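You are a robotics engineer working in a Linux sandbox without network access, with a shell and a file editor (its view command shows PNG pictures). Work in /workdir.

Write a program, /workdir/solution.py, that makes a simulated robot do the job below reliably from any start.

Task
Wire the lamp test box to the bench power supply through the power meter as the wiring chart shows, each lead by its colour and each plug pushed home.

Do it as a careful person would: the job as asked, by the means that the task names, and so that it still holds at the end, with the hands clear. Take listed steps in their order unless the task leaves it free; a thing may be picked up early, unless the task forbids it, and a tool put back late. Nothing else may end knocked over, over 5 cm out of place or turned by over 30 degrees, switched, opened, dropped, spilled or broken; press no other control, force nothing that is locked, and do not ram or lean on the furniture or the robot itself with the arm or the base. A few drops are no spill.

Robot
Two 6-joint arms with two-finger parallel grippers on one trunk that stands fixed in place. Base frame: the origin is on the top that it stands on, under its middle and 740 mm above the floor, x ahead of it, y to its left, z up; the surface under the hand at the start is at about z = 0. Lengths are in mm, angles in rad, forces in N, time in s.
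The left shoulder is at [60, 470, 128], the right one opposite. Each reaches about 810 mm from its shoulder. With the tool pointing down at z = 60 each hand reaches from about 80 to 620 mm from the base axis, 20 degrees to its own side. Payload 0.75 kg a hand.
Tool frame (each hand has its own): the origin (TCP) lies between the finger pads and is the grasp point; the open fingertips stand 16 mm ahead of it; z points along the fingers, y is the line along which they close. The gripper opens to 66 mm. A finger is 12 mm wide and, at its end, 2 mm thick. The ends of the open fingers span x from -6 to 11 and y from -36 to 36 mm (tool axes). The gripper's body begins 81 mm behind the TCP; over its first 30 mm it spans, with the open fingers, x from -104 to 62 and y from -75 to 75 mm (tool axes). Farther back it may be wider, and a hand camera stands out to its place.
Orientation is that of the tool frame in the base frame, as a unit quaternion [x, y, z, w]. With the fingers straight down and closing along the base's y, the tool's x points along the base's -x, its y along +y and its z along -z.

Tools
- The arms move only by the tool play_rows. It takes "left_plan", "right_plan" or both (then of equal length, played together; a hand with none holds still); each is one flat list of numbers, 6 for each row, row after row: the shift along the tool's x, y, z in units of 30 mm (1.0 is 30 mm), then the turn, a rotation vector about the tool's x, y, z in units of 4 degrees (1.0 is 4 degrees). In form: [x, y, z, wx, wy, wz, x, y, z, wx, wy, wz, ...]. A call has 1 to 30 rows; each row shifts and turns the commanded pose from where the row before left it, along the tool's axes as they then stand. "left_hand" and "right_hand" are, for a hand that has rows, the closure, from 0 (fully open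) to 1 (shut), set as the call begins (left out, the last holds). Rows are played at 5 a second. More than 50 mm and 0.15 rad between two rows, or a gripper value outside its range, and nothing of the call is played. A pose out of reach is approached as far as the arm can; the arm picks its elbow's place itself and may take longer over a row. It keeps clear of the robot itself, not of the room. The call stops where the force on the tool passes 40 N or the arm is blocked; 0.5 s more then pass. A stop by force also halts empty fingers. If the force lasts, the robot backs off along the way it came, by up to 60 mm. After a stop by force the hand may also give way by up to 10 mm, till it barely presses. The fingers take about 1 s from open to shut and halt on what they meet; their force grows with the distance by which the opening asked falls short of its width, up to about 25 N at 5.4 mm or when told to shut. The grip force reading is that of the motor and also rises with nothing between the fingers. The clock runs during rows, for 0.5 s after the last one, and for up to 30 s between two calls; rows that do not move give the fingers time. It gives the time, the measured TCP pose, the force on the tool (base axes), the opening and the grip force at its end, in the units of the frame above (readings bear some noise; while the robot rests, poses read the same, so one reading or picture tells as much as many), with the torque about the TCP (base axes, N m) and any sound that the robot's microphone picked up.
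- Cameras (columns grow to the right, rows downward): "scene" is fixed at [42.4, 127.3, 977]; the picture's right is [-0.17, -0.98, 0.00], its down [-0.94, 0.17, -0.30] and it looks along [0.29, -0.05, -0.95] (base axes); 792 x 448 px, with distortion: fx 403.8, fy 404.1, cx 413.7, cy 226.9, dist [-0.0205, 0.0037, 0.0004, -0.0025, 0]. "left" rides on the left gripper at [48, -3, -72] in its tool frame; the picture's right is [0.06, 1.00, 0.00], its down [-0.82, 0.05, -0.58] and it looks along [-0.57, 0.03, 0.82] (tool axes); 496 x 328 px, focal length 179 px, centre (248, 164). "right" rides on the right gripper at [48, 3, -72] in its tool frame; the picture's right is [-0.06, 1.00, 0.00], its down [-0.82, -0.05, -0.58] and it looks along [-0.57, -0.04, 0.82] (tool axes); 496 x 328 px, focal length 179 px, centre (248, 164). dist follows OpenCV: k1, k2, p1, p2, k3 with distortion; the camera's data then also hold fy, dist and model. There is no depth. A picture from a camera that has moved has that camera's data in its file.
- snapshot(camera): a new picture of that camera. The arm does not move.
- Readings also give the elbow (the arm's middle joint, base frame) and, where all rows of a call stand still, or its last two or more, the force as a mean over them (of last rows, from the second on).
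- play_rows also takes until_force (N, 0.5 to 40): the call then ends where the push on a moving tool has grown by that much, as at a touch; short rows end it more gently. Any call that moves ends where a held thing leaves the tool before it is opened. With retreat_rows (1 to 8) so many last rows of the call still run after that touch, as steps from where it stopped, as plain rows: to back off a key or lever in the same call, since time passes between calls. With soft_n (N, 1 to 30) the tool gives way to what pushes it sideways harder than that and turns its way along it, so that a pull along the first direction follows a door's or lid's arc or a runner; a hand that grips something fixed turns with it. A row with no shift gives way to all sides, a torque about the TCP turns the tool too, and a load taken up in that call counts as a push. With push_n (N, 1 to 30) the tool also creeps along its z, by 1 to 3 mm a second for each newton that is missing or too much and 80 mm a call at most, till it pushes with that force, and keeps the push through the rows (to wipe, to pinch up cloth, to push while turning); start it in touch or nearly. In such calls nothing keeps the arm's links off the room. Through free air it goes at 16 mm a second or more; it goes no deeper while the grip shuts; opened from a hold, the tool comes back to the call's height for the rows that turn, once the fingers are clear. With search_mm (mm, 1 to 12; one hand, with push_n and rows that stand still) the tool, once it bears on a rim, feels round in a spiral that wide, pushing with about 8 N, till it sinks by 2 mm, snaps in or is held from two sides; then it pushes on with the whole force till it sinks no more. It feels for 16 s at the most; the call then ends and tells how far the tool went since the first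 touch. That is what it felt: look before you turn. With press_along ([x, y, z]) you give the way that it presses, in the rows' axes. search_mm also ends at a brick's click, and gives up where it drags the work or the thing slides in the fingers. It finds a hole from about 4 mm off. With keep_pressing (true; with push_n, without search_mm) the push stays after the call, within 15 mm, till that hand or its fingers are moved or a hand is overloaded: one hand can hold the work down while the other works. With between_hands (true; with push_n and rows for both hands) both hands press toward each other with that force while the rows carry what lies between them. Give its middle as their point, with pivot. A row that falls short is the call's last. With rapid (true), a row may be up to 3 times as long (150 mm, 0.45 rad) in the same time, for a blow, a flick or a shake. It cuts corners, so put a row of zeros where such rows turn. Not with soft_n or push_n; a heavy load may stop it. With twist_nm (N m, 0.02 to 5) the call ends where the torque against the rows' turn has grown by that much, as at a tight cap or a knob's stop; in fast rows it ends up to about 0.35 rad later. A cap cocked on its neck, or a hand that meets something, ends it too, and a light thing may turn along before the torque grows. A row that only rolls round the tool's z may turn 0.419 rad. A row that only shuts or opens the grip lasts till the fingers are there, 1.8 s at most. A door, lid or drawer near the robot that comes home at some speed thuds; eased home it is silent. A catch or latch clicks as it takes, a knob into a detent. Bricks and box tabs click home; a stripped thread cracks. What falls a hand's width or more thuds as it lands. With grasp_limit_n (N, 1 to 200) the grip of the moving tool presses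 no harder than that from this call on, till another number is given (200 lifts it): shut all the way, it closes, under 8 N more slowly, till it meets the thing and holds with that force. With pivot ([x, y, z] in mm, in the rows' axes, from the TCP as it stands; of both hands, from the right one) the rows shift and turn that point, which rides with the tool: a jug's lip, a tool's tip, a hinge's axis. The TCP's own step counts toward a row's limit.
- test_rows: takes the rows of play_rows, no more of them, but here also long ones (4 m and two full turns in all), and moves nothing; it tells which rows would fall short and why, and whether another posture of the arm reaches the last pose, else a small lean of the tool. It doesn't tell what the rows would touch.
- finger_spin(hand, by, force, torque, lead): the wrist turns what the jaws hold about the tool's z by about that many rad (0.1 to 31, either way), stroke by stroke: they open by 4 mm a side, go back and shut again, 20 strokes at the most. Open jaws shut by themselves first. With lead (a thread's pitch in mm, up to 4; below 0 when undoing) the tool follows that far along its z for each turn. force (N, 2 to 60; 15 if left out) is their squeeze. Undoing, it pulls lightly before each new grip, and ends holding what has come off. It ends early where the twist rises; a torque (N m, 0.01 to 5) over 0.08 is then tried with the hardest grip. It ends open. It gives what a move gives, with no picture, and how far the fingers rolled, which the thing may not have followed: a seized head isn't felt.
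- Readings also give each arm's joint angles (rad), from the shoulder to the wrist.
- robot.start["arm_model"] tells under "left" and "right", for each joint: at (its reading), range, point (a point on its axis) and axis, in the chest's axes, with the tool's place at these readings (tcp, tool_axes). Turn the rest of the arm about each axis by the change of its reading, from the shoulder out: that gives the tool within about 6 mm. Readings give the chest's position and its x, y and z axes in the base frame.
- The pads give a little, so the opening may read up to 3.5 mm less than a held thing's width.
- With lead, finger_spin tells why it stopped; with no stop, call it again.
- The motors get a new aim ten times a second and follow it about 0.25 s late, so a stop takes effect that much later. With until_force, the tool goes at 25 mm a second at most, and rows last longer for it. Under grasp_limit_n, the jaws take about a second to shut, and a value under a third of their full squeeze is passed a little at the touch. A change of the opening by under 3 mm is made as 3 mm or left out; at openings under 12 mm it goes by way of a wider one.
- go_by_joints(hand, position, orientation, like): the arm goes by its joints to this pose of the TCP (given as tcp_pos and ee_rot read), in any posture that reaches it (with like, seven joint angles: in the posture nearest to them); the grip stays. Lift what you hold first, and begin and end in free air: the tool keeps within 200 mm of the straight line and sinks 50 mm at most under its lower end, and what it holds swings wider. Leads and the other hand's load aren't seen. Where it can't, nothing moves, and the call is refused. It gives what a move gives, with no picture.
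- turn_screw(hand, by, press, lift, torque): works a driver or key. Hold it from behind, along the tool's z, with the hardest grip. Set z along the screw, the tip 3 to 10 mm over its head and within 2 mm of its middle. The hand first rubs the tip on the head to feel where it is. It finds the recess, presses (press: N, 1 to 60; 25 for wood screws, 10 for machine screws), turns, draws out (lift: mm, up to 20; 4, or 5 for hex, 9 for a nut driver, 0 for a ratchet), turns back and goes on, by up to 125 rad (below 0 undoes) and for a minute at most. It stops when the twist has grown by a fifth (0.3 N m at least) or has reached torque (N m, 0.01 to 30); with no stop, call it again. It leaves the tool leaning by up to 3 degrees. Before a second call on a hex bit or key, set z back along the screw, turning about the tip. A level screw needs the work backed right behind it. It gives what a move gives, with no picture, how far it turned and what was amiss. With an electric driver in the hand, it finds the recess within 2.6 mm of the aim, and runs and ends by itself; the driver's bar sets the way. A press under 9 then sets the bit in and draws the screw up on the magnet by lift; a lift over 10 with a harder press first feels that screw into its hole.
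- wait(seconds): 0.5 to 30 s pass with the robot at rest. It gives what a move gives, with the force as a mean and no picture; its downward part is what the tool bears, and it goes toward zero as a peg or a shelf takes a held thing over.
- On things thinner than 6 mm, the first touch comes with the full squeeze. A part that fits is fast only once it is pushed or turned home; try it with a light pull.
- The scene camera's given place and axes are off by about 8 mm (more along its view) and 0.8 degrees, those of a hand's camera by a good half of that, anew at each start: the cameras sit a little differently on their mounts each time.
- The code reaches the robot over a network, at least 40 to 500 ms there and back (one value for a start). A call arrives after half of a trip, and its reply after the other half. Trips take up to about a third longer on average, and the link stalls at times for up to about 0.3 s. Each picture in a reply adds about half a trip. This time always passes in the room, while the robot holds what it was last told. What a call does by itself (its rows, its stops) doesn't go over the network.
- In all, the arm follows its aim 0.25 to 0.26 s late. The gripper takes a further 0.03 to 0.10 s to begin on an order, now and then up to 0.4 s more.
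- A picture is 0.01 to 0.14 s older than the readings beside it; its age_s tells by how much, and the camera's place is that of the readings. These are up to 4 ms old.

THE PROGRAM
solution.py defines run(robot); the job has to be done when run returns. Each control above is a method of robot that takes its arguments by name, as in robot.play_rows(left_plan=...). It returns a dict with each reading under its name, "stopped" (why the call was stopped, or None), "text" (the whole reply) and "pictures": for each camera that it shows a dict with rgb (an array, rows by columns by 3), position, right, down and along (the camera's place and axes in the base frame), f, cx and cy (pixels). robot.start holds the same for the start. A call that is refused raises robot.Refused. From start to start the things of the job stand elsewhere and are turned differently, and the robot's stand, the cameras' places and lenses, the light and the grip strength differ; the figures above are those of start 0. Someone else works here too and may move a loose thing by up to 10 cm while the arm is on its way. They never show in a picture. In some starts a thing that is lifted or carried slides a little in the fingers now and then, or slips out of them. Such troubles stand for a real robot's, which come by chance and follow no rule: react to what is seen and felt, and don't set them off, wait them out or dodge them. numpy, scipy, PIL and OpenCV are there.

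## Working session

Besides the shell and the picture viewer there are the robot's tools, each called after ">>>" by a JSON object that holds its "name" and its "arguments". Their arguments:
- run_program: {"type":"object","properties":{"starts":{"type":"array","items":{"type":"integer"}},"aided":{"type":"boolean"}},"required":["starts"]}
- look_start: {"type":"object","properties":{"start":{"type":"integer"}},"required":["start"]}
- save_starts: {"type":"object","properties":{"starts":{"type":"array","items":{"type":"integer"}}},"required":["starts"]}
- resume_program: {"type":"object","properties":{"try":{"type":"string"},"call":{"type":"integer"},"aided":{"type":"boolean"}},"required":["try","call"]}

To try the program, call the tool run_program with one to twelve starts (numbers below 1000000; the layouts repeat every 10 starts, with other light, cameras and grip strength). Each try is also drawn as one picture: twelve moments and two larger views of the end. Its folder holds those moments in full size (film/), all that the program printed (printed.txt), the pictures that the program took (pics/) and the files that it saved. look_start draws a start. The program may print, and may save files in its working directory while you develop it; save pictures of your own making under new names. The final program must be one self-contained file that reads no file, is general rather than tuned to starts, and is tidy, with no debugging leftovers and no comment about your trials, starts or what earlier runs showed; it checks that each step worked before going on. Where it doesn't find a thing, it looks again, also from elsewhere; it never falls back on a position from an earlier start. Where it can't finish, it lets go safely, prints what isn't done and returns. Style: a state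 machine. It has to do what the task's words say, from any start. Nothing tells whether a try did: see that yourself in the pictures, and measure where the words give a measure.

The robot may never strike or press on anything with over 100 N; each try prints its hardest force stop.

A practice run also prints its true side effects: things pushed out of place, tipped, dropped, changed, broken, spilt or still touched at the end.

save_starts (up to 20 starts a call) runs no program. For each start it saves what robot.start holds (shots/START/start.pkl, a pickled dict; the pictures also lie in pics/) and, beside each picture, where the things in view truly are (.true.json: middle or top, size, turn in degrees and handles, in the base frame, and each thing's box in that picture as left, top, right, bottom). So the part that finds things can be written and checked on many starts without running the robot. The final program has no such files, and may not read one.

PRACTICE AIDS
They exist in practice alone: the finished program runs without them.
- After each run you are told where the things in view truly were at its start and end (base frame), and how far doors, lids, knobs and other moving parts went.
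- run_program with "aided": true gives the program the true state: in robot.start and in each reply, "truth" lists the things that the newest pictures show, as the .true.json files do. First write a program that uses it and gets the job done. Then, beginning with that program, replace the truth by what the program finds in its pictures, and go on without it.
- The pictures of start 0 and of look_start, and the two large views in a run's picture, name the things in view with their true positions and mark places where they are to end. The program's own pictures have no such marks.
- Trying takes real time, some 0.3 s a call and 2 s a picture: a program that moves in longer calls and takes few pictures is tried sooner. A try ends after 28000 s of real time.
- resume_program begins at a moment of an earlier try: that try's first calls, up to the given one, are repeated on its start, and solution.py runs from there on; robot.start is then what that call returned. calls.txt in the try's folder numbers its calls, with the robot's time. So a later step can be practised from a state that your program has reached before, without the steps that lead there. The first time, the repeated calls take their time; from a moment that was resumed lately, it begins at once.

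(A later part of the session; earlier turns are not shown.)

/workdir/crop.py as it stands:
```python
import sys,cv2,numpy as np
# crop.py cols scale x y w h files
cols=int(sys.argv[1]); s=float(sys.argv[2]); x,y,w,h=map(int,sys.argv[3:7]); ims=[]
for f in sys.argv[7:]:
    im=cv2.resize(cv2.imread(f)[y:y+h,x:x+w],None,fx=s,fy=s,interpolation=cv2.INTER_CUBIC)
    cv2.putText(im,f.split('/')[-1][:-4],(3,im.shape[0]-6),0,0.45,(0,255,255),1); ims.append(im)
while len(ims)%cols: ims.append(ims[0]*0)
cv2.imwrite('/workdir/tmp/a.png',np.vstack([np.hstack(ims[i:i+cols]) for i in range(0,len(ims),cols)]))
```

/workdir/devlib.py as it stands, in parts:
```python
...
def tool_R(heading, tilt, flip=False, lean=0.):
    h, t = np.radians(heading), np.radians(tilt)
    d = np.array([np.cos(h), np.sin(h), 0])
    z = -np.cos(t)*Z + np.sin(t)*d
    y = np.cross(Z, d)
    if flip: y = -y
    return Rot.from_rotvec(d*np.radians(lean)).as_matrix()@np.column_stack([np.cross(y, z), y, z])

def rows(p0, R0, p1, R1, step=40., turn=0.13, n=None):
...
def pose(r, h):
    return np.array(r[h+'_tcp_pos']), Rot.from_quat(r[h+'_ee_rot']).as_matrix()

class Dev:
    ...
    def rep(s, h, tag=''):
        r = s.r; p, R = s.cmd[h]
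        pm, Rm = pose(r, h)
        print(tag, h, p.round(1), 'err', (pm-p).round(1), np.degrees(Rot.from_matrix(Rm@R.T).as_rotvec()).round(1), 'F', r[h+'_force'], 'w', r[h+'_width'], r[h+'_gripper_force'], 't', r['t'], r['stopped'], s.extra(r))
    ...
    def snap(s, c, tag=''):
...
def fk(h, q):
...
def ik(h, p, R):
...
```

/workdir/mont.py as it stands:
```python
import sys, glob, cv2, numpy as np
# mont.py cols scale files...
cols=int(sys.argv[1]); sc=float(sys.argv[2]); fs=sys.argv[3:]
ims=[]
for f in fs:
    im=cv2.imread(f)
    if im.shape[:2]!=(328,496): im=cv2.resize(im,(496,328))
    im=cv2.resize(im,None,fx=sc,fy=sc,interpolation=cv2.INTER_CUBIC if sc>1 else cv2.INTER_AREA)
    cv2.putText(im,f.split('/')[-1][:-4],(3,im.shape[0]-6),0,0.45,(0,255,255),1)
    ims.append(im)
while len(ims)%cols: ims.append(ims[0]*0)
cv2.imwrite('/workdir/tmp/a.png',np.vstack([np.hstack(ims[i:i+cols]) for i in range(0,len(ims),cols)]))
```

```bash
cd /workdir; cat runs/010_start0/log.txt | sed 's/\[ *[-0-9. ]*\] F/F/' | cut -c1-180
```

```text
go r [ 278.9 -248.6  220.2] err [-1.1  1.4  0.2] F [2.6, 5.2, 2.1] w 65.9 t 1.9 []
go l [345.6 125.3 170. ] err [0.6 0.3 2. ] F [-0.6, 1.2, 1.0] w 0.0 t 3.9 []
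go l [375.5 123.1  52.3] err [ 0.5 -1.9  4.3] F [0.9, -1.3, 2.9] w 0.0 t 5.8 []
go l [383.7 127.4  47.7] err [-26.3   2.4  -0.3] F [2.4, -4.3, 1.1] w 0.0 t 7.4 ["stopped in row 1 (left hand): the force on the tool changed by as much as was asked; the commanded
go l [395.2 137.7  48.1] err [-4.2 -0.6 -3.3] F [0.6, -0.1, -1.3] w 0.0 t 9.0 []
go l [396.9 127.2  47. ] err [-19.9  -9.8  -5.7] F [-14.9, 7.4, 0.1] w 0.0 t 10.6 []
go l [396.9 127.5  47.2] err [-27.4 -14.2  -7.4] F [-17.1, 6.5, 0.0] w 0.0 t 12.0 []
go l [397.  126.7  48. ] err [-33.  -19.6  -8.4] F [-19.9, 6.4, 0.7] w 0.0 t 13.2 []
go l [398.5 124.8  48.2] err [-37.2 -26.7  -9.5] F [-17.1, 1.9, -2.2] w 0.0 t 14.4 []
go l [398.8 124.9  47.8] err [-44.  -33.2 -11.1] F [-22.0, 2.6, -2.0] w 0.0 t 15.9 []
go l [399.1 124.3  47.9] err [-49.5 -40.3 -12.4] F [-26.1, 0.1, -1.0] w 0.0 t 17.3 []
go l [398.9 123.8  47.8] err [0. 0. 0.] F [0.2, -1.0, -0.1] w 0.0 t 19.0 ['stopped in row 3 (left hand): the arm was blocked (hand on something outside); the commanded pose is now 
go l [398.9 123.8  47.7] err [0. 0. 0.] F [0.5, -1.1, 0.6] w 0.0 t 22.2 ['stopped in row 12 (left hand): the arm was blocked (hand on something outside); the commanded pose is now 
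go l [365.7 126.2  44.2] err [ 2.  -1.2 -3.5] F [3.7, -6.6, -1.8] w 0.0 t 23.2 []
[('power', [486.0, 100.0, 51.0], -90.0, 0), ('bench', [479.0, 270.0, 66.0], -90.0, 0), ('lamp ', [446.0, -70.0, 48.0], -93.0, 0)]
go l [280.7 298.3 221.1] err [ 0.7 -1.7  1.1] F [1.7, -3.9, 1.9] w 0.0 t 26.1 []
go r [300.9 -73.2 165.3] err [-4.1 -3.2 -2.7] F [-1.5, -5.8, -1.0] w 0.0 t 28.0 []
go r [333.1 -66.4  52.5] err [-1.9  3.6  4.5] F [-0.3, 0.9, 2.1] w 0.0 t 29.8 []
go r [356.4 -69.4  46.2] err [-13.6   0.6  -1.8] F [1.1, 2.8, 0.1] w 0.0 t 32.0 ["stopped in row 1 (right hand): the force on the tool changed by as much as was asked; the commande
go r [356.3 -70.   44.8] err [-20.5  11.7  -4.9] F [-6.4, 5.3, 0.2] w 0.0 t 33.8 []
go r [356.3 -69.9  44.7] err [-28.   16.3  -7.2] F [-9.6, 4.1, -1.4] w 0.0 t 35.3 []
go r [360.6 -73.8  44.8] err [-31.1  17.1  -9.3] F [-12.2, 0.6, -0.9] w 0.0 t 36.7 []
go r [370.4 -75.4  51.2] err [-33.   18.4  -5.1] F [-16.9, -6.2, 2.0] w 0.0 t 38.2 []
go r [391.7 -81.   50.9] err [-28.8  15.7  -4. ] F [-15.3, -7.2, 1.0] w 0.0 t 39.8 []
go r [336.9 -68.2  40. ] err [ 0.5  1.2 -6.2] F [3.4, 7.0, -2.7] w 0.0 t 41.2 []
[('lamp ', [481.0, -71.0, 48.0], -87.0, 0), ('power', [486.0, 100.0, 51.0], -90.0, 0), ('bench', [479.0, 270.0, 66.0], -90.0, 0)]
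go r [ 277.5 -247.   221. ] err [-2.5  3.   1. ] F [0.5, 4.1, 0.9] w 0.0 t 43.9 []
```

```bash
cd /workdir
cat > solution.py <<'EOF'
import sys; sys.path.insert(0, '/workdir')
from devlib import *
LIM = np.array([[-3.05, 3.05], [-1.81, 1.22], [.1, 3.1], [-3.05, 3.05], [.1, 2.19], [-3.0, 3.0]])
def run(robot):
    d = Dev(robot)
    def ok(h, p, R):
        q = ik(h, np.array(p, float), R)
        return q is not None and (q > LIM[:, 0]).all() and (q < LIM[:, 1]).all() and q[2] > .45
    def go(h, p, R, **kw):
        p = np.array(p, float); p0, R0 = d.cmd[h]
        q0, q1 = ik(h, p0, R0), ik(h, p, R)
        n = int(max(1, np.linalg.norm(p-p0)/35, np.abs(q1-q0).max()/.09))+1
        pl = []; a = (p0, R0)
        for t in np.linspace(0, 1, n+1)[1:]:
            b = (p0+(p-p0)*t, fk(h, q0+(q1-q0)*t)[1]); pl += rows(*a, *b, step=48, turn=.148); a = b
        pl += [0.]*6
        for i in range(0, len(pl), 180): d.r = robot.play_rows(**{h+'_plan': pl[i:i+180]}, **kw)
        d.cmd[h] = (p, R); d.rep(h)
    park = dict(left=[230, 480, 260], right=[230, -330, 260])
    for h in park: go(h, park[h], tool_R(0, 0))
    things = {}
    for h, ys in (('left', (330, 170, 20)), ('right', (-160, -10))):
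        for i, y in enumerate(ys):
            for x, z, t in ((230, 180, -10), (340, 200, -5))[::1-2*(i % 2)]:
                if ok(h, [x, y, z], tool_R(0, t)):
                    go(h, [x, y, z], tool_R(0, t)); d.snap(h, 'top')
                    for t in d.truth: things[t['name'], tuple(t['centre'])] = t
        for y, hd, x, z, t in ((0, 0, 300, 110, 40), (120, 25, 300, 130, 25), (200, -35, 290, 130, 25), (280, 0, 310, 100, 35)) if h == 'left' else ((-30, 30, 290, 130, 25), (-90, 0, 300, 100, 35), (-60, -30, 290, 130, 25), (-200, 35, 300, 120, 35)):
            if ok(h, [x, y, z], tool_R(hd, t)):
                go(h, [x, y, z], tool_R(hd, t)); d.snap(h, 'box')
        n = 0
        for (name, c), t in sorted(things.items(), key=lambda k: k[0][1][0]):
            if 'banana' not in name or n >= 3 or c[0] > 325: continue
            lead = [u for (nm, _), u in things.items() if nm == name.split()[0]+' test lead']
            if not lead: continue
            c = np.array(c); k = min(lead[0]['corners'], key=lambda k: abs(np.linalg.norm(c-k)-25))
            hd = np.degrees(np.arctan2(c[1]-k[1], c[0]-k[0])); R = tool_R(hd, 22)
            p = c - R[:, 2]*11 - 5*np.array([np.cos(np.radians(hd)), np.sin(np.radians(hd)), 0])
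            if not (ok(h, p+[0, 0, 130], R) and ok(h, p, R)) or t.get('seen') or (n and abs(c[0]-last) < 45 and name == lastn): continue
            n += 1; last = c[0]; lastn = name
            go(h, p+[0, 0, 130], R, **{h+'_hand': .6})
            for z in (60, 22): go(h, p+[0, 0, z], R); d.snap(h, 'pre')
            go(h, p+[0, 0, 130], R)
        go(h, park[h], tool_R(0, 0), **{h+'_hand': 0.})
    pickle.dump(things, open('things.pkl', 'wb'))
EOF
```

```text
(no output)
```

>>> {"name": "run_program", "arguments": {"starts": [1,3,4,6,9,12], "aided": true}}

```text
start 1: the program ran to its end; ended at 104 s after 62 calls; force stops 0; side effects: none; picture: runs/011_start1/film.png
truly, at the start (base frame, mm): red test lead middle [323.0, 354.0, 3.0]; red banana plug middle [310.0, 251.0, 6.0], turned 3.0 degrees; red banana plug middle [350.0, 254.0, 6.0], turned -175.0 degrees; black test lead middle [244.0, 319.0, 3.0]; black banana plug middle [228.0, 217.0, 6.0], turned -10.0 degrees; black banana plug middle [268.0, 218.0, 6.0], turned 0.0 degrees; yellow test lead middle [334.0, -58.0, 3.0]; yellow banana plug middle [322.0, 44.0, 6.0], turned -8.0 degrees; yellow banana plug middle [362.0, 41.0, 6.0], turned -6.0 degrees; blue test lead middle [289.0, 62.0, 3.0]; blue banana plug middle [308.0, 163.0, 6.0], turned 165.0 degrees; blue banana plug middle [345.0, 149.0, 6.0], turned -84.0 degrees; blue workshop t-shirt middle [328.0, -443.0, 44.0], its own corners (two of the hem, then the upper outer ends) [[422.0, -434.0, 4.0], [318.0, -462.0, 2.0], [409.0, -314.0, 12.0], [397.0, -502.0, 1.0]], the middle of its top edge [218.0, -410.0, 4.0], 12% lying open; bench power supply middle [479.0, 320.0, 66.0], turned -90.0 degrees; power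 meter middle [485.0, 150.0, 51.0], turned -90.0 degrees; light switch rocker middle [734.0, 500.0, 453.0], turned to 7.0 degrees (shut -7.0, open 7.0)
truly, at the end (base frame, mm): red test lead middle [323.0, 354.0, 3.0]; red banana plug middle [310.0, 251.0, 6.0], turned 3.0 degrees; red banana plug middle [350.0, 254.0, 6.0], turned -175.0 degrees; black test lead middle [244.0, 319.0, 3.0]; black banana plug middle [228.0, 217.0, 6.0], turned -10.0 degrees; black banana plug middle [268.0, 218.0, 6.0], turned 0.0 degrees; yellow test lead middle [334.0, -58.0, 3.0]; yellow banana plug middle [322.0, 44.0, 6.0], turned -8.0 degrees; yellow banana plug middle [362.0, 41.0, 6.0], turned -6.0 degrees; blue test lead middle [289.0, 62.0, 3.0]; blue banana plug middle [308.0, 163.0, 6.0], turned 165.0 degrees; blue banana plug middle [345.0, 149.0, 6.0], turned -84.0 degrees; blue workshop t-shirt middle [328.0, -443.0, 44.0], its own corners (two of the hem, then the upper outer ends) [[422.0, -434.0, 4.0], [318.0, -462.0, 2.0], [409.0, -314.0, 12.0], [397.0, -502.0, 1.0]], the middle of its top edge [218.0, -410.0, 4.0], 12% lying open; bench power supply middle [479.0, 320.0, 66.0], turned -90.0 degrees
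truly, parts that move: light switch rocker turns from -7 (shut) to 7 (open) degrees: 7 at the start, 7 to 7 on the way, 7 at the end

start 3: the program ran to its end; ended at 112 s after 61 calls; force stops 0; side effects: none; picture: runs/011_start3/film.png
truly, at the start (base frame, mm): red test lead middle [332.0, 402.0, 3.0]; red banana plug middle [299.0, 304.0, 6.0], turned -8.0 degrees; red banana plug middle [339.0, 299.0, 6.0], turned 174.0 degrees; black test lead middle [263.0, 289.0, 3.0]; black banana plug middle [235.0, 189.0, 6.0], turned -14.0 degrees; black banana plug middle [275.0, 186.0, 6.0], turned -7.0 degrees; yellow test lead middle [278.0, -22.0, 3.0]; yellow banana plug middle [299.0, 79.0, 6.0], turned -24.0 degrees; yellow banana plug middle [336.0, 63.0, 6.0], turned -24.0 degrees; blue test lead middle [334.0, 104.0, 7.0]; blue banana plug middle [310.0, 204.0, 6.0], turned -1.0 degrees; blue banana plug middle [350.0, 204.0, 6.0], turned 0.0 degrees; blue workshop t-shirt middle [328.0, -443.0, 44.0], its own corners (two of the hem, then the upper outer ends) [[422.0, -434.0, 4.0], [318.0, -462.0, 2.0], [409.0, -314.0, 12.0], [397.0, -502.0, 1.0]], the middle of its top edge [218.0, -410.0, 4.0], 12% lying open; bench power supply middle [479.0, 320.0, 66.0], turned -90.0 degrees; power meter middle [485.0, 150.0, 51.0], turned -90.0 degrees; lamp test box middle [485.0, -15.0, 48.0], turned -90.0 degrees
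truly, at the end (base frame, mm): red test lead middle [332.0, 402.0, 3.0]; red banana plug middle [299.0, 304.0, 6.0], turned -8.0 degrees; red banana plug middle [339.0, 299.0, 6.0], turned 174.0 degrees; black test lead middle [263.0, 289.0, 3.0]; black banana plug middle [235.0, 189.0, 6.0], turned -14.0 degrees; black banana plug middle [275.0, 186.0, 6.0], turned -7.0 degrees; yellow test lead middle [278.0, -22.0, 3.0]; yellow banana plug middle [299.0, 79.0, 6.0], turned -24.0 degrees; yellow banana plug middle [336.0, 63.0, 6.0], turned -24.0 degrees; blue test lead middle [334.0, 104.0, 7.0]; blue banana plug middle [310.0, 204.0, 6.0], turned -1.0 degrees; blue banana plug middle [350.0, 204.0, 6.0], turned 0.0 degrees; blue workshop t-shirt middle [328.0, -443.0, 44.0], its own corners (two of the hem, then the upper outer ends) [[422.0, -434.0, 4.0], [318.0, -462.0, 2.0], [409.0, -314.0, 12.0], [397.0, -502.0, 1.0]], the middle of its top edge [218.0, -410.0, 4.0], 12% lying open; bench power supply middle [479.0, 320.0, 66.0], turned -90.0 degrees

start 4: the program ran to its end; ended at 84 s after 60 calls; force stops 0; side effects: none; picture: runs/011_start4/film.png
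truly, at the start (base frame, mm): red test lead middle [248.0, 286.0, 3.0]; red banana plug middle [279.0, 188.0, 6.0], turned 28.0 degrees; red banana plug middle [314.0, 207.0, 6.0], turned -150.0 degrees; black test lead middle [202.0, 178.0, 3.0]; black banana plug middle [228.0, 78.0, 6.0], turned 13.0 degrees; black banana plug middle [264.0, 96.0, 6.0], turned 23.0 degrees; yellow test lead middle [370.0, -118.0, 3.0]; yellow banana plug middle [302.0, -40.0, 6.0], turned 29.0 degrees; yellow banana plug middle [336.0, -20.0, 6.0], turned 30.0 degrees; blue test lead middle [247.0, -149.0, 3.0]; blue banana plug middle [189.0, -64.0, 6.0], turned -152.0 degrees; blue banana plug middle [226.0, -48.0, 6.0], turned -149.0 degrees; bench power supply middle [468.0, 227.0, 66.0], turned -91.0 degrees; power meter middle [485.0, 50.0, 51.0], turned -90.0 degrees; lamp test box middle [485.0, -115.0, 48.0], turned -90.0 degrees
truly, at the end (base frame, mm): red test lead middle [248.0, 286.0, 3.0]; red banana plug middle [279.0, 188.0, 6.0], turned 28.0 degrees; red banana plug middle [314.0, 207.0, 6.0], turned -150.0 degrees; black test lead middle [202.0, 178.0, 3.0]; black banana plug middle [228.0, 78.0, 6.0], turned 13.0 degrees; yellow test lead middle [370.0, -118.0, 3.0]; yellow banana plug middle [302.0, -40.0, 6.0], turned 29.0 degrees; yellow banana plug middle [336.0, -20.0, 6.0], turned 30.0 degrees; blue test lead middle [247.0, -149.0, 3.0]; blue banana plug middle [189.0, -64.0, 6.0], turned -152.0 degrees; blue banana plug middle [226.0, -48.0, 6.0], turned -149.0 degrees; blue workshop t-shirt middle [328.0, -543.0, 44.0], its own corners (two of the hem, then the upper outer ends) [[422.0, -534.0, 4.0], [318.0, -562.0, 2.0], [409.0, -414.0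, 12.0], [397.0, -602.0, 1.0]], the middle of its top edge [218.0, -510.0, 4.0], 12% lying open; lamp test box middle [485.0, -115.0, 48.0], turned -90.0 degrees; bench power supply middle [468.0, 227.0, 66.0], turned -91.0 degrees

start 6: the program ran to its end; ended at 118 s after 62 calls; force stops 0; side effects: none; picture: runs/011_start6/film.png
truly, at the start (base frame, mm): red test lead middle [267.0, 379.0, 3.0]; red banana plug middle [309.0, 285.0, 6.0], turned 35.0 degrees; red banana plug middle [342.0, 309.0, 6.0], turned -143.0 degrees; black test lead middle [215.0, 301.0, 3.0]; black banana plug middle [182.0, 203.0, 6.0], turned -21.0 degrees; black banana plug middle [221.0, 198.0, 6.0], turned -10.0 degrees; yellow test lead middle [320.0, 85.0, 3.0]; yellow banana plug middle [316.0, 188.0, 6.0], turned -20.0 degrees; yellow banana plug middle [355.0, 182.0, 6.0], turned -10.0 degrees; blue test lead middle [288.0, -3.0, 4.0]; blue banana plug middle [273.0, 101.0, 6.0], turned 178.0 degrees; blue banana plug middle [315.0, 94.0, 6.0], turned 167.0 degrees; blue workshop t-shirt middle [328.0, -443.0, 44.0], its own corners (two of the hem, then the upper outer ends) [[422.0, -434.0, 4.0], [318.0, -462.0, 2.0], [409.0, -314.0, 12.0], [397.0, -502.0, 1.0]], the middle of its top edge [218.0, -410.0, 4.0], 12% lying open; bench power supply middle [479.0, 320.0, 66.0], turned -90.0 degrees; power meter middle [485.0, 150.0, 51.0], turned -90.0 degrees
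truly, at the end (base frame, mm): red test lead middle [267.0, 379.0, 3.0]; red banana plug middle [309.0, 285.0, 6.0], turned 35.0 degrees; red banana plug middle [342.0, 309.0, 6.0], turned -143.0 degrees; black test lead middle [215.0, 301.0, 3.0]; black banana plug middle [182.0, 203.0, 6.0], turned -21.0 degrees; black banana plug middle [221.0, 198.0, 6.0], turned -10.0 degrees; yellow test lead middle [320.0, 85.0, 3.0]; yellow banana plug middle [316.0, 188.0, 6.0], turned -20.0 degrees; yellow banana plug middle [355.0, 182.0, 6.0], turned -10.0 degrees; blue test lead middle [288.0, -3.0, 4.0]; blue banana plug middle [273.0, 101.0, 6.0], turned 178.0 degrees; blue banana plug middle [315.0, 94.0, 6.0], turned 167.0 degrees; blue workshop t-shirt middle [328.0, -443.0, 44.0], its own corners (two of the hem, then the upper outer ends) [[422.0, -434.0, 4.0], [318.0, -462.0, 2.0], [409.0, -314.0, 12.0], [397.0, -502.0, 1.0]], the middle of its top edge [218.0, -410.0, 4.0], 12% lying open; bench power supply middle [479.0, 320.0, 66.0], turned -90.0 degrees

start 9: the program ran to its end; ended at 91 s after 60 calls; force stops 0; side effects: none; picture: runs/011_start9/film.png
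truly, at the start (base frame, mm): red test lead middle [351.0, 172.0, 3.0]; red banana plug middle [302.0, 81.0, 6.0], turned -18.0 degrees; red banana plug middle [341.0, 70.0, 6.0], turned 165.0 degrees; black test lead middle [328.0, 293.0, 3.0]; black banana plug middle [307.0, 192.0, 6.0], turned -11.0 degrees; black banana plug middle [346.0, 191.0, 6.0], turned -4.0 degrees; yellow test lead middle [336.0, -115.0, 3.0]; yellow banana plug middle [315.0, -14.0, 6.0], turned 0.0 degrees; yellow banana plug middle [355.0, -14.0, 6.0], turned 0.0 degrees; blue test lead middle [245.0, -97.0, 3.0]; blue banana plug middle [196.0, -6.0, 6.0], turned -157.0 degrees; blue banana plug middle [234.0, 6.0, 6.0], turned -155.0 degrees; lamp test box middle [443.0, -154.0, 48.0], turned -117.0 degrees; bench power supply middle [466.0, 231.0, 66.0], turned -84.0 degrees; power meter middle [485.0, 50.0, 51.0], turned -90.0 degrees
truly, at the end (base frame, mm): red test lead middle [351.0, 172.0, 3.0]; red banana plug middle [302.0, 81.0, 6.0], turned -18.0 degrees; red banana plug middle [341.0, 70.0, 6.0], turned 165.0 degrees; black test lead middle [328.0, 293.0, 3.0]; black banana plug middle [307.0, 192.0, 6.0], turned -11.0 degrees; black banana plug middle [346.0, 191.0, 6.0], turned -4.0 degrees; yellow test lead middle [336.0, -115.0, 3.0]; yellow banana plug middle [315.0, -14.0, 6.0], turned 0.0 degrees; yellow banana plug middle [355.0, -14.0, 6.0], turned 0.0 degrees; blue test lead middle [245.0, -97.0, 3.0]; blue banana plug middle [196.0, -6.0, 6.0], turned -157.0 degrees; blue banana plug middle [234.0, 6.0, 6.0], turned -155.0 degrees; blue workshop t-shirt middle [328.0, -543.0, 44.0], its own corners (two of the hem, then the upper outer ends) [[422.0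, -534.0, 4.0], [318.0, -562.0, 2.0], [409.0, -414.0, 12.0], [397.0, -602.0, 1.0]], the middle of its top edge [218.0, -510.0, 4.0], 12% lying open; lamp test box middle [443.0, -154.0, 48.0], turned -117.0 degrees; bench power supply middle [466.0, 231.0, 66.0], turned -84.0 degrees

start 12: the program ran to its end; ended at 96 s after 60 calls; force stops 1, the hardest at 40 N; side effects: none; picture: runs/011_start12/film.png
truly, at the start (base frame, mm): red test lead middle [387.0, 300.0, 3.0]; red banana plug middle [320.0, 222.0, 6.0], turned -30.0 degrees; red banana plug middle [355.0, 202.0, 6.0], turned 152.0 degrees; black test lead middle [235.0, 168.0, 3.0]; black banana plug middle [204.0, 70.0, 6.0], turned -19.0 degrees; black banana plug middle [244.0, 66.0, 6.0], turned -9.0 degrees; yellow test lead middle [344.0, -110.0, 3.0]; yellow banana plug middle [319.0, -10.0, 6.0], turned -1.0 degrees; yellow banana plug middle [359.0, -8.0, 6.0], turned 2.0 degrees; blue test lead middle [244.0, -212.0, 3.0]; blue banana plug middle [223.0, -111.0, 6.0], turned -174.0 degrees; blue banana plug middle [263.0, -111.0, 6.0], turned -172.0 degrees; lamp test box middle [476.0, -125.0, 48.0], turned -93.0 degrees; bench power supply middle [479.0, 220.0, 66.0], turned -90.0 degrees; power meter middle [485.0, 50.0, 51.0], turned -90.0 degrees
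truly, at the end (base frame, mm): red test lead middle [387.0, 300.0, 3.0]; red banana plug middle [320.0, 222.0, 6.0], turned -30.0 degrees; red banana plug middle [355.0, 202.0, 6.0], turned 152.0 degrees; black test lead middle [235.0, 168.0, 3.0]; black banana plug middle [204.0, 70.0, 6.0], turned -19.0 degrees; black banana plug middle [244.0, 66.0, 6.0], turned -9.0 degrees; yellow test lead middle [344.0, -110.0, 3.0]; yellow banana plug middle [319.0, -10.0, 6.0], turned -1.0 degrees; yellow banana plug middle [359.0, -8.0, 6.0], turned 2.0 degrees; blue test lead middle [244.0, -212.0, 3.0]; blue banana plug middle [223.0, -111.0, 6.0], turned -174.0 degrees; blue banana plug middle [263.0, -111.0, 6.0], turned -172.0 degrees; blue workshop t-shirt middle [328.0, -542.0, 44.0], its own corners (two of the hem, then the upper outer ends) [[422.0, -534.0, 4.0], [318.0, -562.0, 2.0], [409.0, -414.0, 12.0], [397.0, -602.0, 1.0]], the middle of its top edge [218.0, -510.0, 4.0], 12% lying open; lamp test box middle [476.0, -125.0, 48.0], turned -93.0 degrees; bench power supply middle [479.0, 220.0, 66.0], turned -90.0 degrees
```

```bash
cd /workdir; grep -B2 -A1 stopped runs/011_start12/log.txt | cut -c1-260
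python3 mont.py 5 0.8 runs/011_start9/s0*.png
```

```text
 l [321.8 231.4 145.5] err [-2.7  1.5 -0.7] [-0.1  0.1 -0.1] F [-5.7, 2.1, -1.7] w 25.9 t 45.5 []
 l [325.3 229.1  81. ] err [ 0.8 -0.8  4.8] [-0.5 -0.6 -0.1] F [0.4, -0.4, 2.9] w 25.9 t 47.0 []
 l [332.1 223.9  65.1] err [0. 0. 0.] [0. 0. 0.] F [-0.4, -0.2, 0.3] w 25.9 t 48.7 ['stopped in row 3 (left hand): the force on the tool passed its limit at 40 N (the readings are from after the stop); the commanded pose is now the measured one']
 l [322.5 231.7 139.2] err [-2.   1.8 -7. ] [0.4 1.2 0.1] F [0.0, 0.3, -3.8] w 25.9 t 50.7 []
```

View /workdir/tmp/a.png

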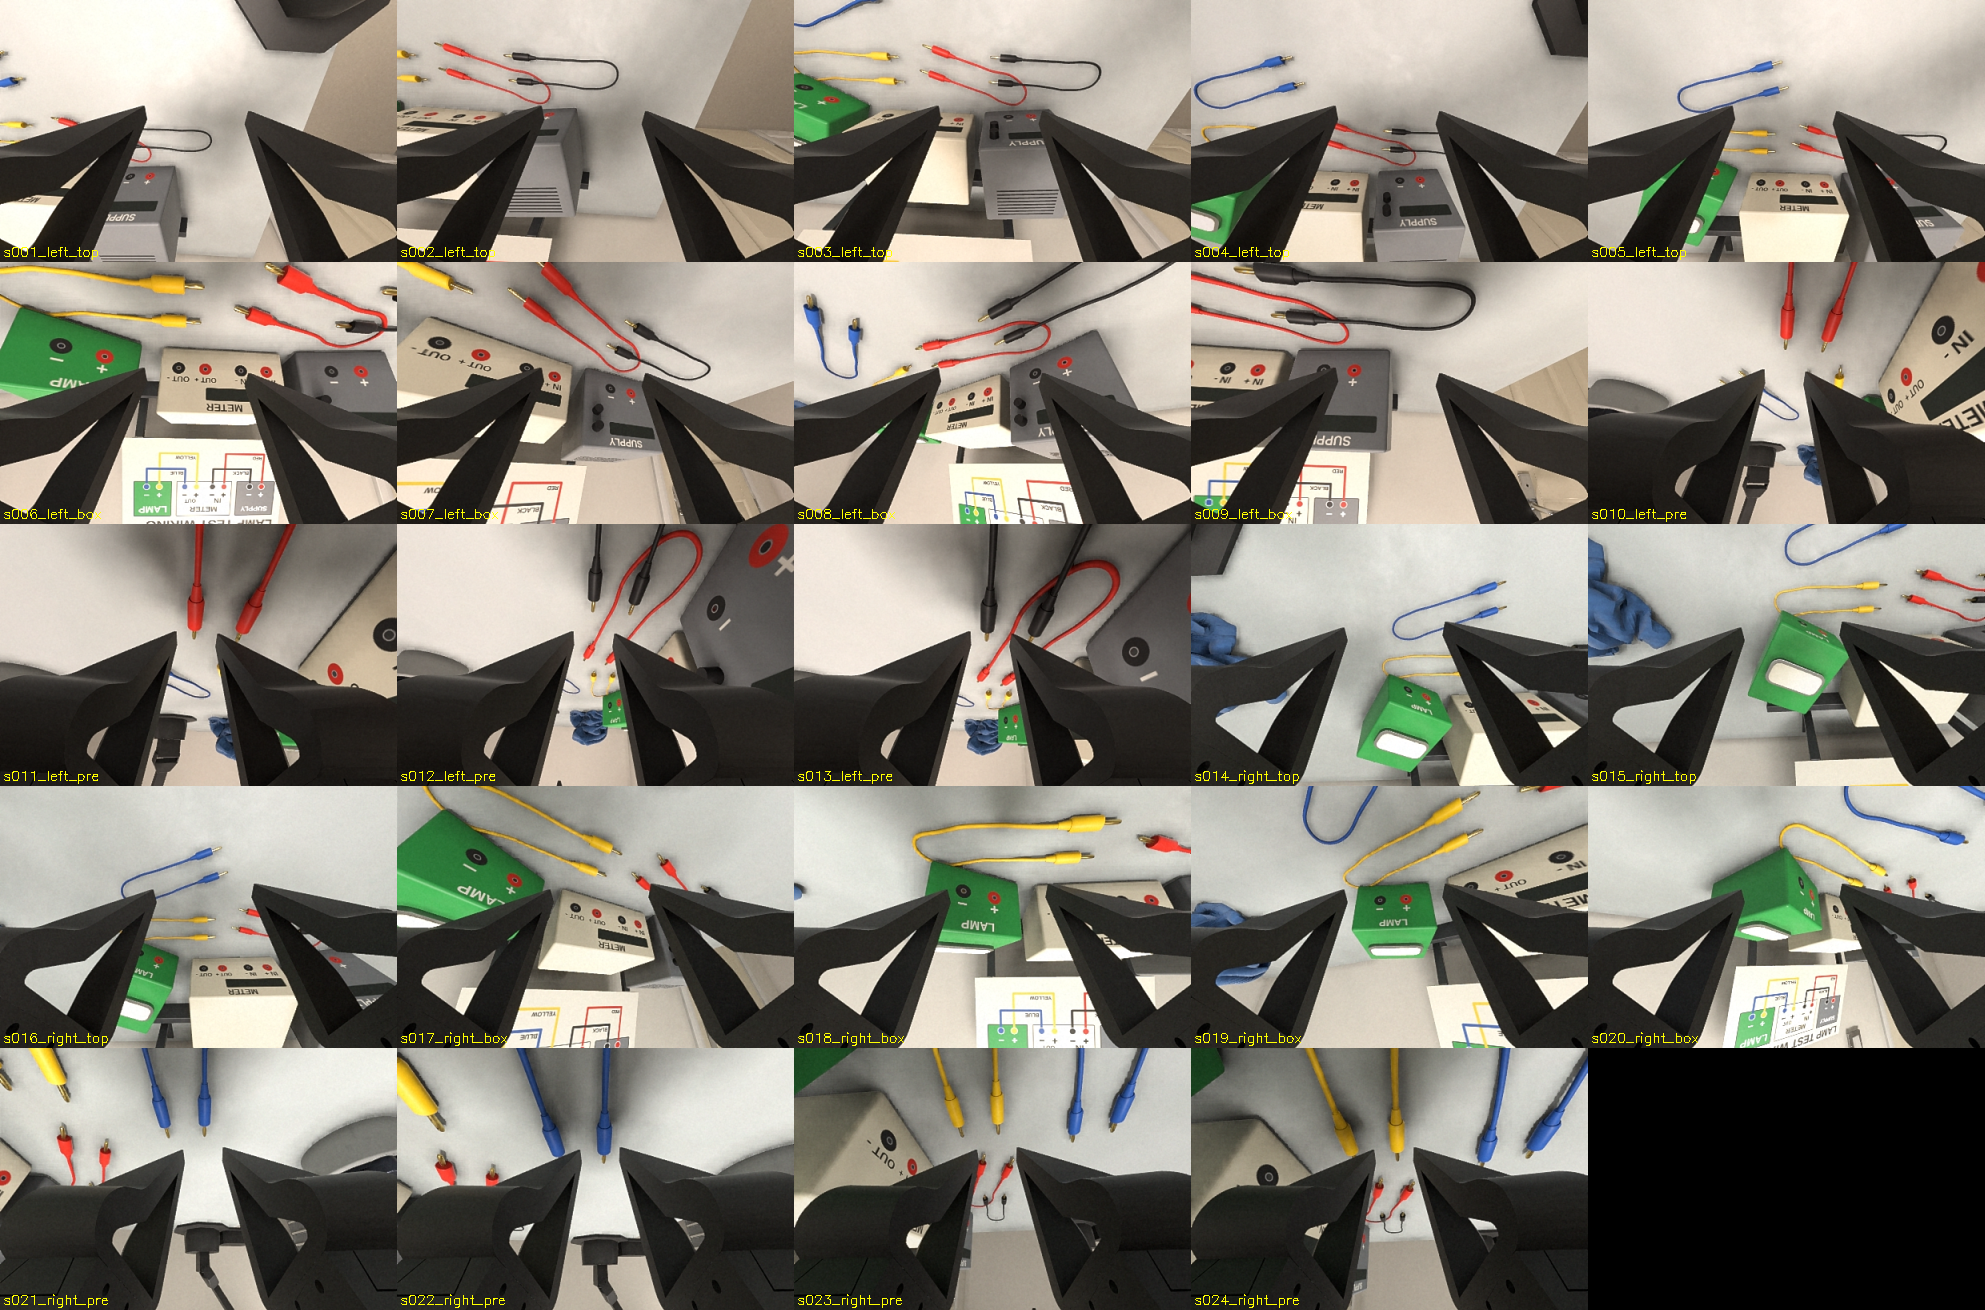

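```bash
cd /workdir; cat > solution.py <<'EOF'
import sys; sys.path.insert(0, '/workdir')
from devlib import *
def run(robot):
    d = Dev(robot)
    d.go('left', [250, 330, 200], tool_R(0, 0), still=2)
    d.go('left', [200, 250, 200], tool_R(0, -25), still=2)
    for c in (0, .25, .5, .62, .7, .83, 1.):
        d.go('left', d.cmd['left'][0], still=4, left_hand=c); d.snap('left', 'fing')
    d.go('left', [260, 260, 60], tool_R(0, 0), still=2, left_hand=.62)
    d.go('right', [260, 20, 180], tool_R(45, 30))
    d.go('right', [260, 20, 200], tool_R(90, 55), still=2); d.snap('right', 'hand')
    d.go('left', [260, 260, 60], tool_R(-90, 0), still=2); d.snap('right', 'hand')
    d.go('left', [260, 260, 60], tool_R(0, 0), still=2)
    d.go('left', [260, 260, 60], tool_R(90, 0), still=2); d.snap('right', 'hand')
    d.go('left', [260, 260, 60], tool_R(90, 0), still=4, left_hand=0.); d.snap('right', 'hand')
    d.go('left', [260, 330, 160], tool_R(0, 0), still=2)
    d.go('right', [260, 20, 220], tool_R(45, 30))
    d.go('right', [260, -100, 220], tool_R(0, 45), still=2); d.snap('right', 'chart')
    d.go('right', [300, 60, 220], tool_R(0, 45), still=2); d.snap('right', 'chart')
    d.go('right', [470, -70, 220], tool_R(0, -10), still=2); d.snap('right', 'lamp')
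EOF
```

```text
(no output)
```

>>> {"name": "run_program", "arguments": {"starts": [0], "aided": true}}

```text
start 0: the program ran to its end; ended at 59 s after 35 calls; force stops 0; side effects: none; picture: runs/012_start0/film.png
truly, at the start (base frame, mm): red test lead middle [312.0, 253.0, 3.0]; red banana plug middle [315.0, 150.0, 6.0], turned 12.0 degrees; red banana plug middle [354.0, 159.0, 6.0], turned -165.0 degrees; black test lead middle [213.0, 285.0, 3.0]; black banana plug middle [201.0, 183.0, 6.0], turned -9.0 degrees; black banana plug middle [240.0, 186.0, 6.0], turned 2.0 degrees; yellow test lead middle [326.0, -42.0, 3.0]; yellow banana plug middle [297.0, 57.0, 6.0], turned 2.0 degrees; yellow banana plug middle [337.0, 60.0, 6.0], turned 4.0 degrees; blue test lead middle [194.0, -83.0, 3.0]; blue banana plug middle [189.0, 20.0, 6.0], turned 177.0 degrees; blue banana plug middle [229.0, 14.0, 6.0], turned 179.0 degrees; lamp test box middle [446.0, -70.0, 48.0], turned -93.0 degrees; bench power supply middle [479.0, 270.0, 66.0], turned -90.0 degrees; power meter middle [485.0, 100.0, 51.0], turned -90.0 degrees
truly, at the end (base frame, mm): red test lead middle [312.0, 253.0, 3.0]; red banana plug middle [315.0, 150.0, 6.0], turned 12.0 degrees; red banana plug middle [354.0, 159.0, 6.0], turned -165.0 degrees; black test lead middle [213.0, 285.0, 3.0]; black banana plug middle [201.0, 183.0, 6.0], turned -9.0 degrees; black banana plug middle [240.0, 186.0, 6.0], turned 2.0 degrees; yellow test lead middle [326.0, -42.0, 3.0]; yellow banana plug middle [297.0, 57.0, 6.0], turned 2.0 degrees; yellow banana plug middle [337.0, 60.0, 6.0], turned 4.0 degrees; blue test lead middle [194.0, -83.0, 3.0]; blue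 banana plug middle [189.0, 20.0, 6.0], turned 177.0 degrees; blue banana plug middle [229.0, 14.0, 6.0], turned 179.0 degrees; lamp test box middle [446.0, -70.0, 48.0], turned -93.0 degrees; power meter middle [485.0, 100.0, 51.0], turned -90.0 degrees; bench power supply middle [479.0, 270.0, 66.0], turned -90.0 degrees
```

```bash
cd /workdir; python3 mont.py 4 1 runs/012_start0/s00[1468]*.png runs/012_start0/s009*.png runs/012_start0/s01[034]*.png
```

```text
(no output)
```

View /workdir/tmp/a.png

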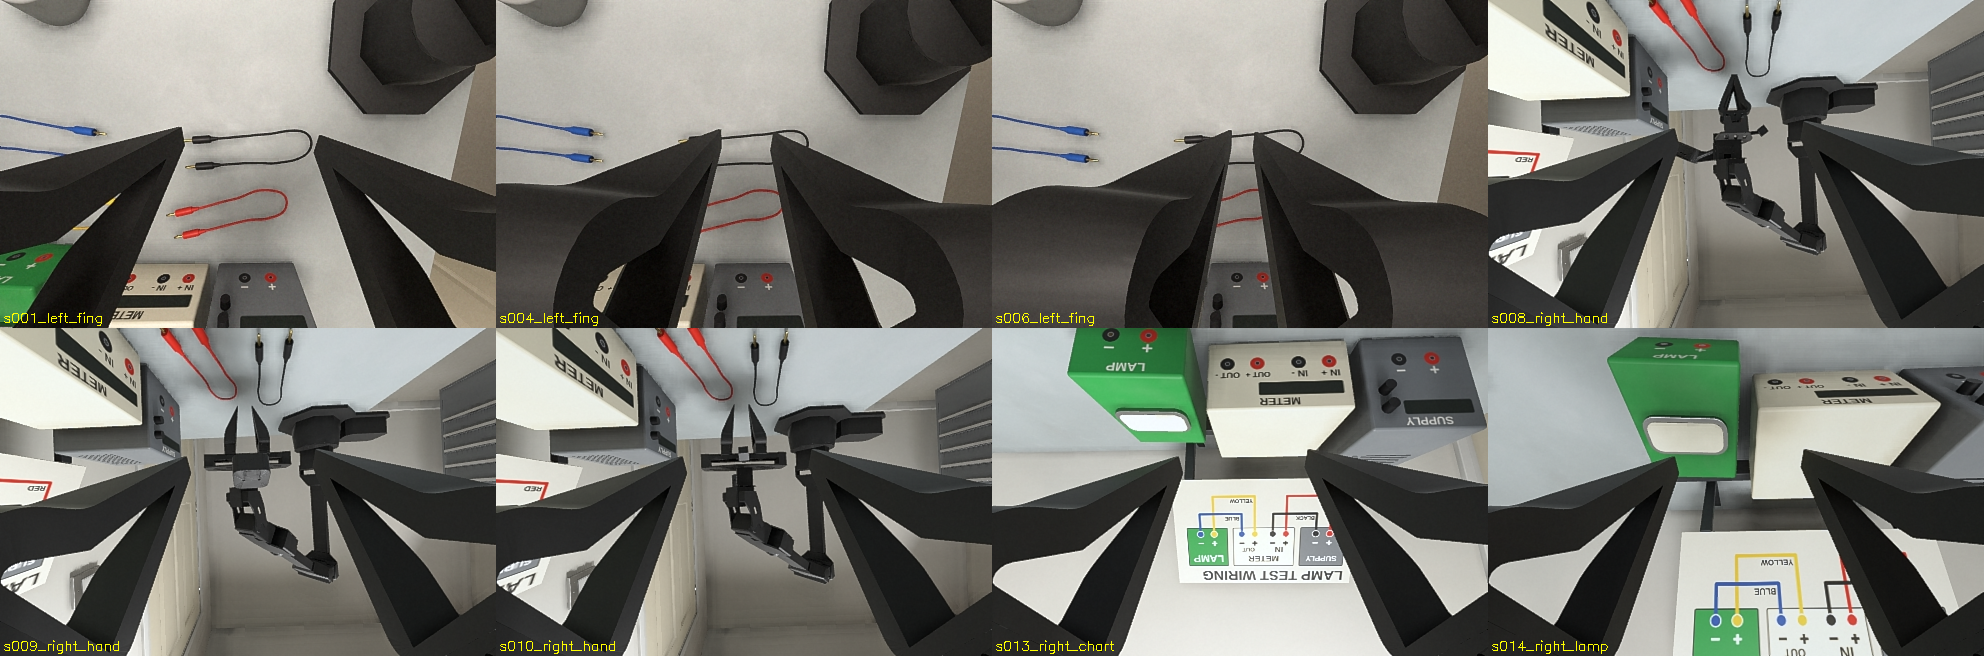

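```bash
cd /workdir/tmp; cat > ../an5.py <<'EOF'
import sys; sys.path.insert(0,'/workdir')
from devlib import *
def load(f):
    d=pickle.load(open(f,'rb')); p=d['pic']
    return p['rgb'],np.array(p['position']),np.column_stack([p['right'],p['down'],p['along']]),d
def proj(P,c,R):
    q=(P-c)@R; return np.stack([247.5+179.3*q[...,0]/q[...,2],163.5+179.3*q[...,1]/q[...,2]],-1)
def rect(f,o,eu,ev,ur,vr,s=2):
    im,c,R,d=load(f'/workdir/runs/012_start0/{f}.pkl')
    u,v=np.meshgrid(np.arange(*ur,1/s),np.arange(*vr,1/s))
    uv=proj(np.array(o)+u[...,None]*np.array(eu)+v[...,None]*np.array(ev),c,R).astype(np.float32)
    im=cv2.remap((255*(im/255)**.6).astype(np.uint8),uv[...,0],uv[...,1],cv2.INTER_CUBIC)[:,:,::-1].copy()
    g=im.copy()
    for a in range(-300,300,25):
        cv2.line(g,(int((a-ur[0])*s),0),(int((a-ur[0])*s),999),(0,0,255) if a==0 else (0,255,255)); cv2.line(g,(0,int((a-vr[0])*s)),(999,int((a-vr[0])*s)),(0,0,255) if a==0 else (0,255,255))
    return cv2.addWeighted(im,.7,g,.3,0)
out=[]
for f,ax in (('s008_right_hand',0),('s010_right_hand',1)):
    d=load(f'/workdir/runs/012_start0/{f}.pkl')[3]; p,R=pose(d['r'],'left')
    out.append(rect(f,p,R[:,ax],R[:,2],(-130,120),(-250,30)))
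out.append(rect('s014_right_lamp',[446,-70,88],[0,-1,0],[-1,0,0],(-100,100),(-160,120)))
cv2.imwrite('a.png',np.hstack(out))
# chart corners by triangulation
def tri(obs):
    A=np.zeros((3,3)); b=np.zeros(3)
    for f,(u,v) in obs:
        im,c,R,d=load(f'/workdir/runs/012_start0/{f}.pkl'); r=R@[(u-247.5)/179.3,(v-163.5)/179.3,1]; r/=np.linalg.norm(r); M=np.eye(3)-np.outer(r,r); A+=M; b+=M@c
    return np.linalg.solve(A,b).round()
print('bottom right corner',tri([('s013_right_chart',(1174-992,479-328)),('s014_right_lamp',(1682-1488,532-328))]))
print('lamp- dot',tri([('s013_right_chart',(1200.5-992,534-328)),('s014_right_lamp',(1715.5-1488,621-328))]))
print('in+ dot',tri([('s013_right_chart',(1286-992,534-328)),('s014_right_lamp',(1852-1488,620-328))]))
EOF
python3 ../an5.py
```

```text
bottom right corner [ 629. -116.  130.]
lamp- dot [679. -58. 266.]
in+ dot [673. 157. 272.]
```

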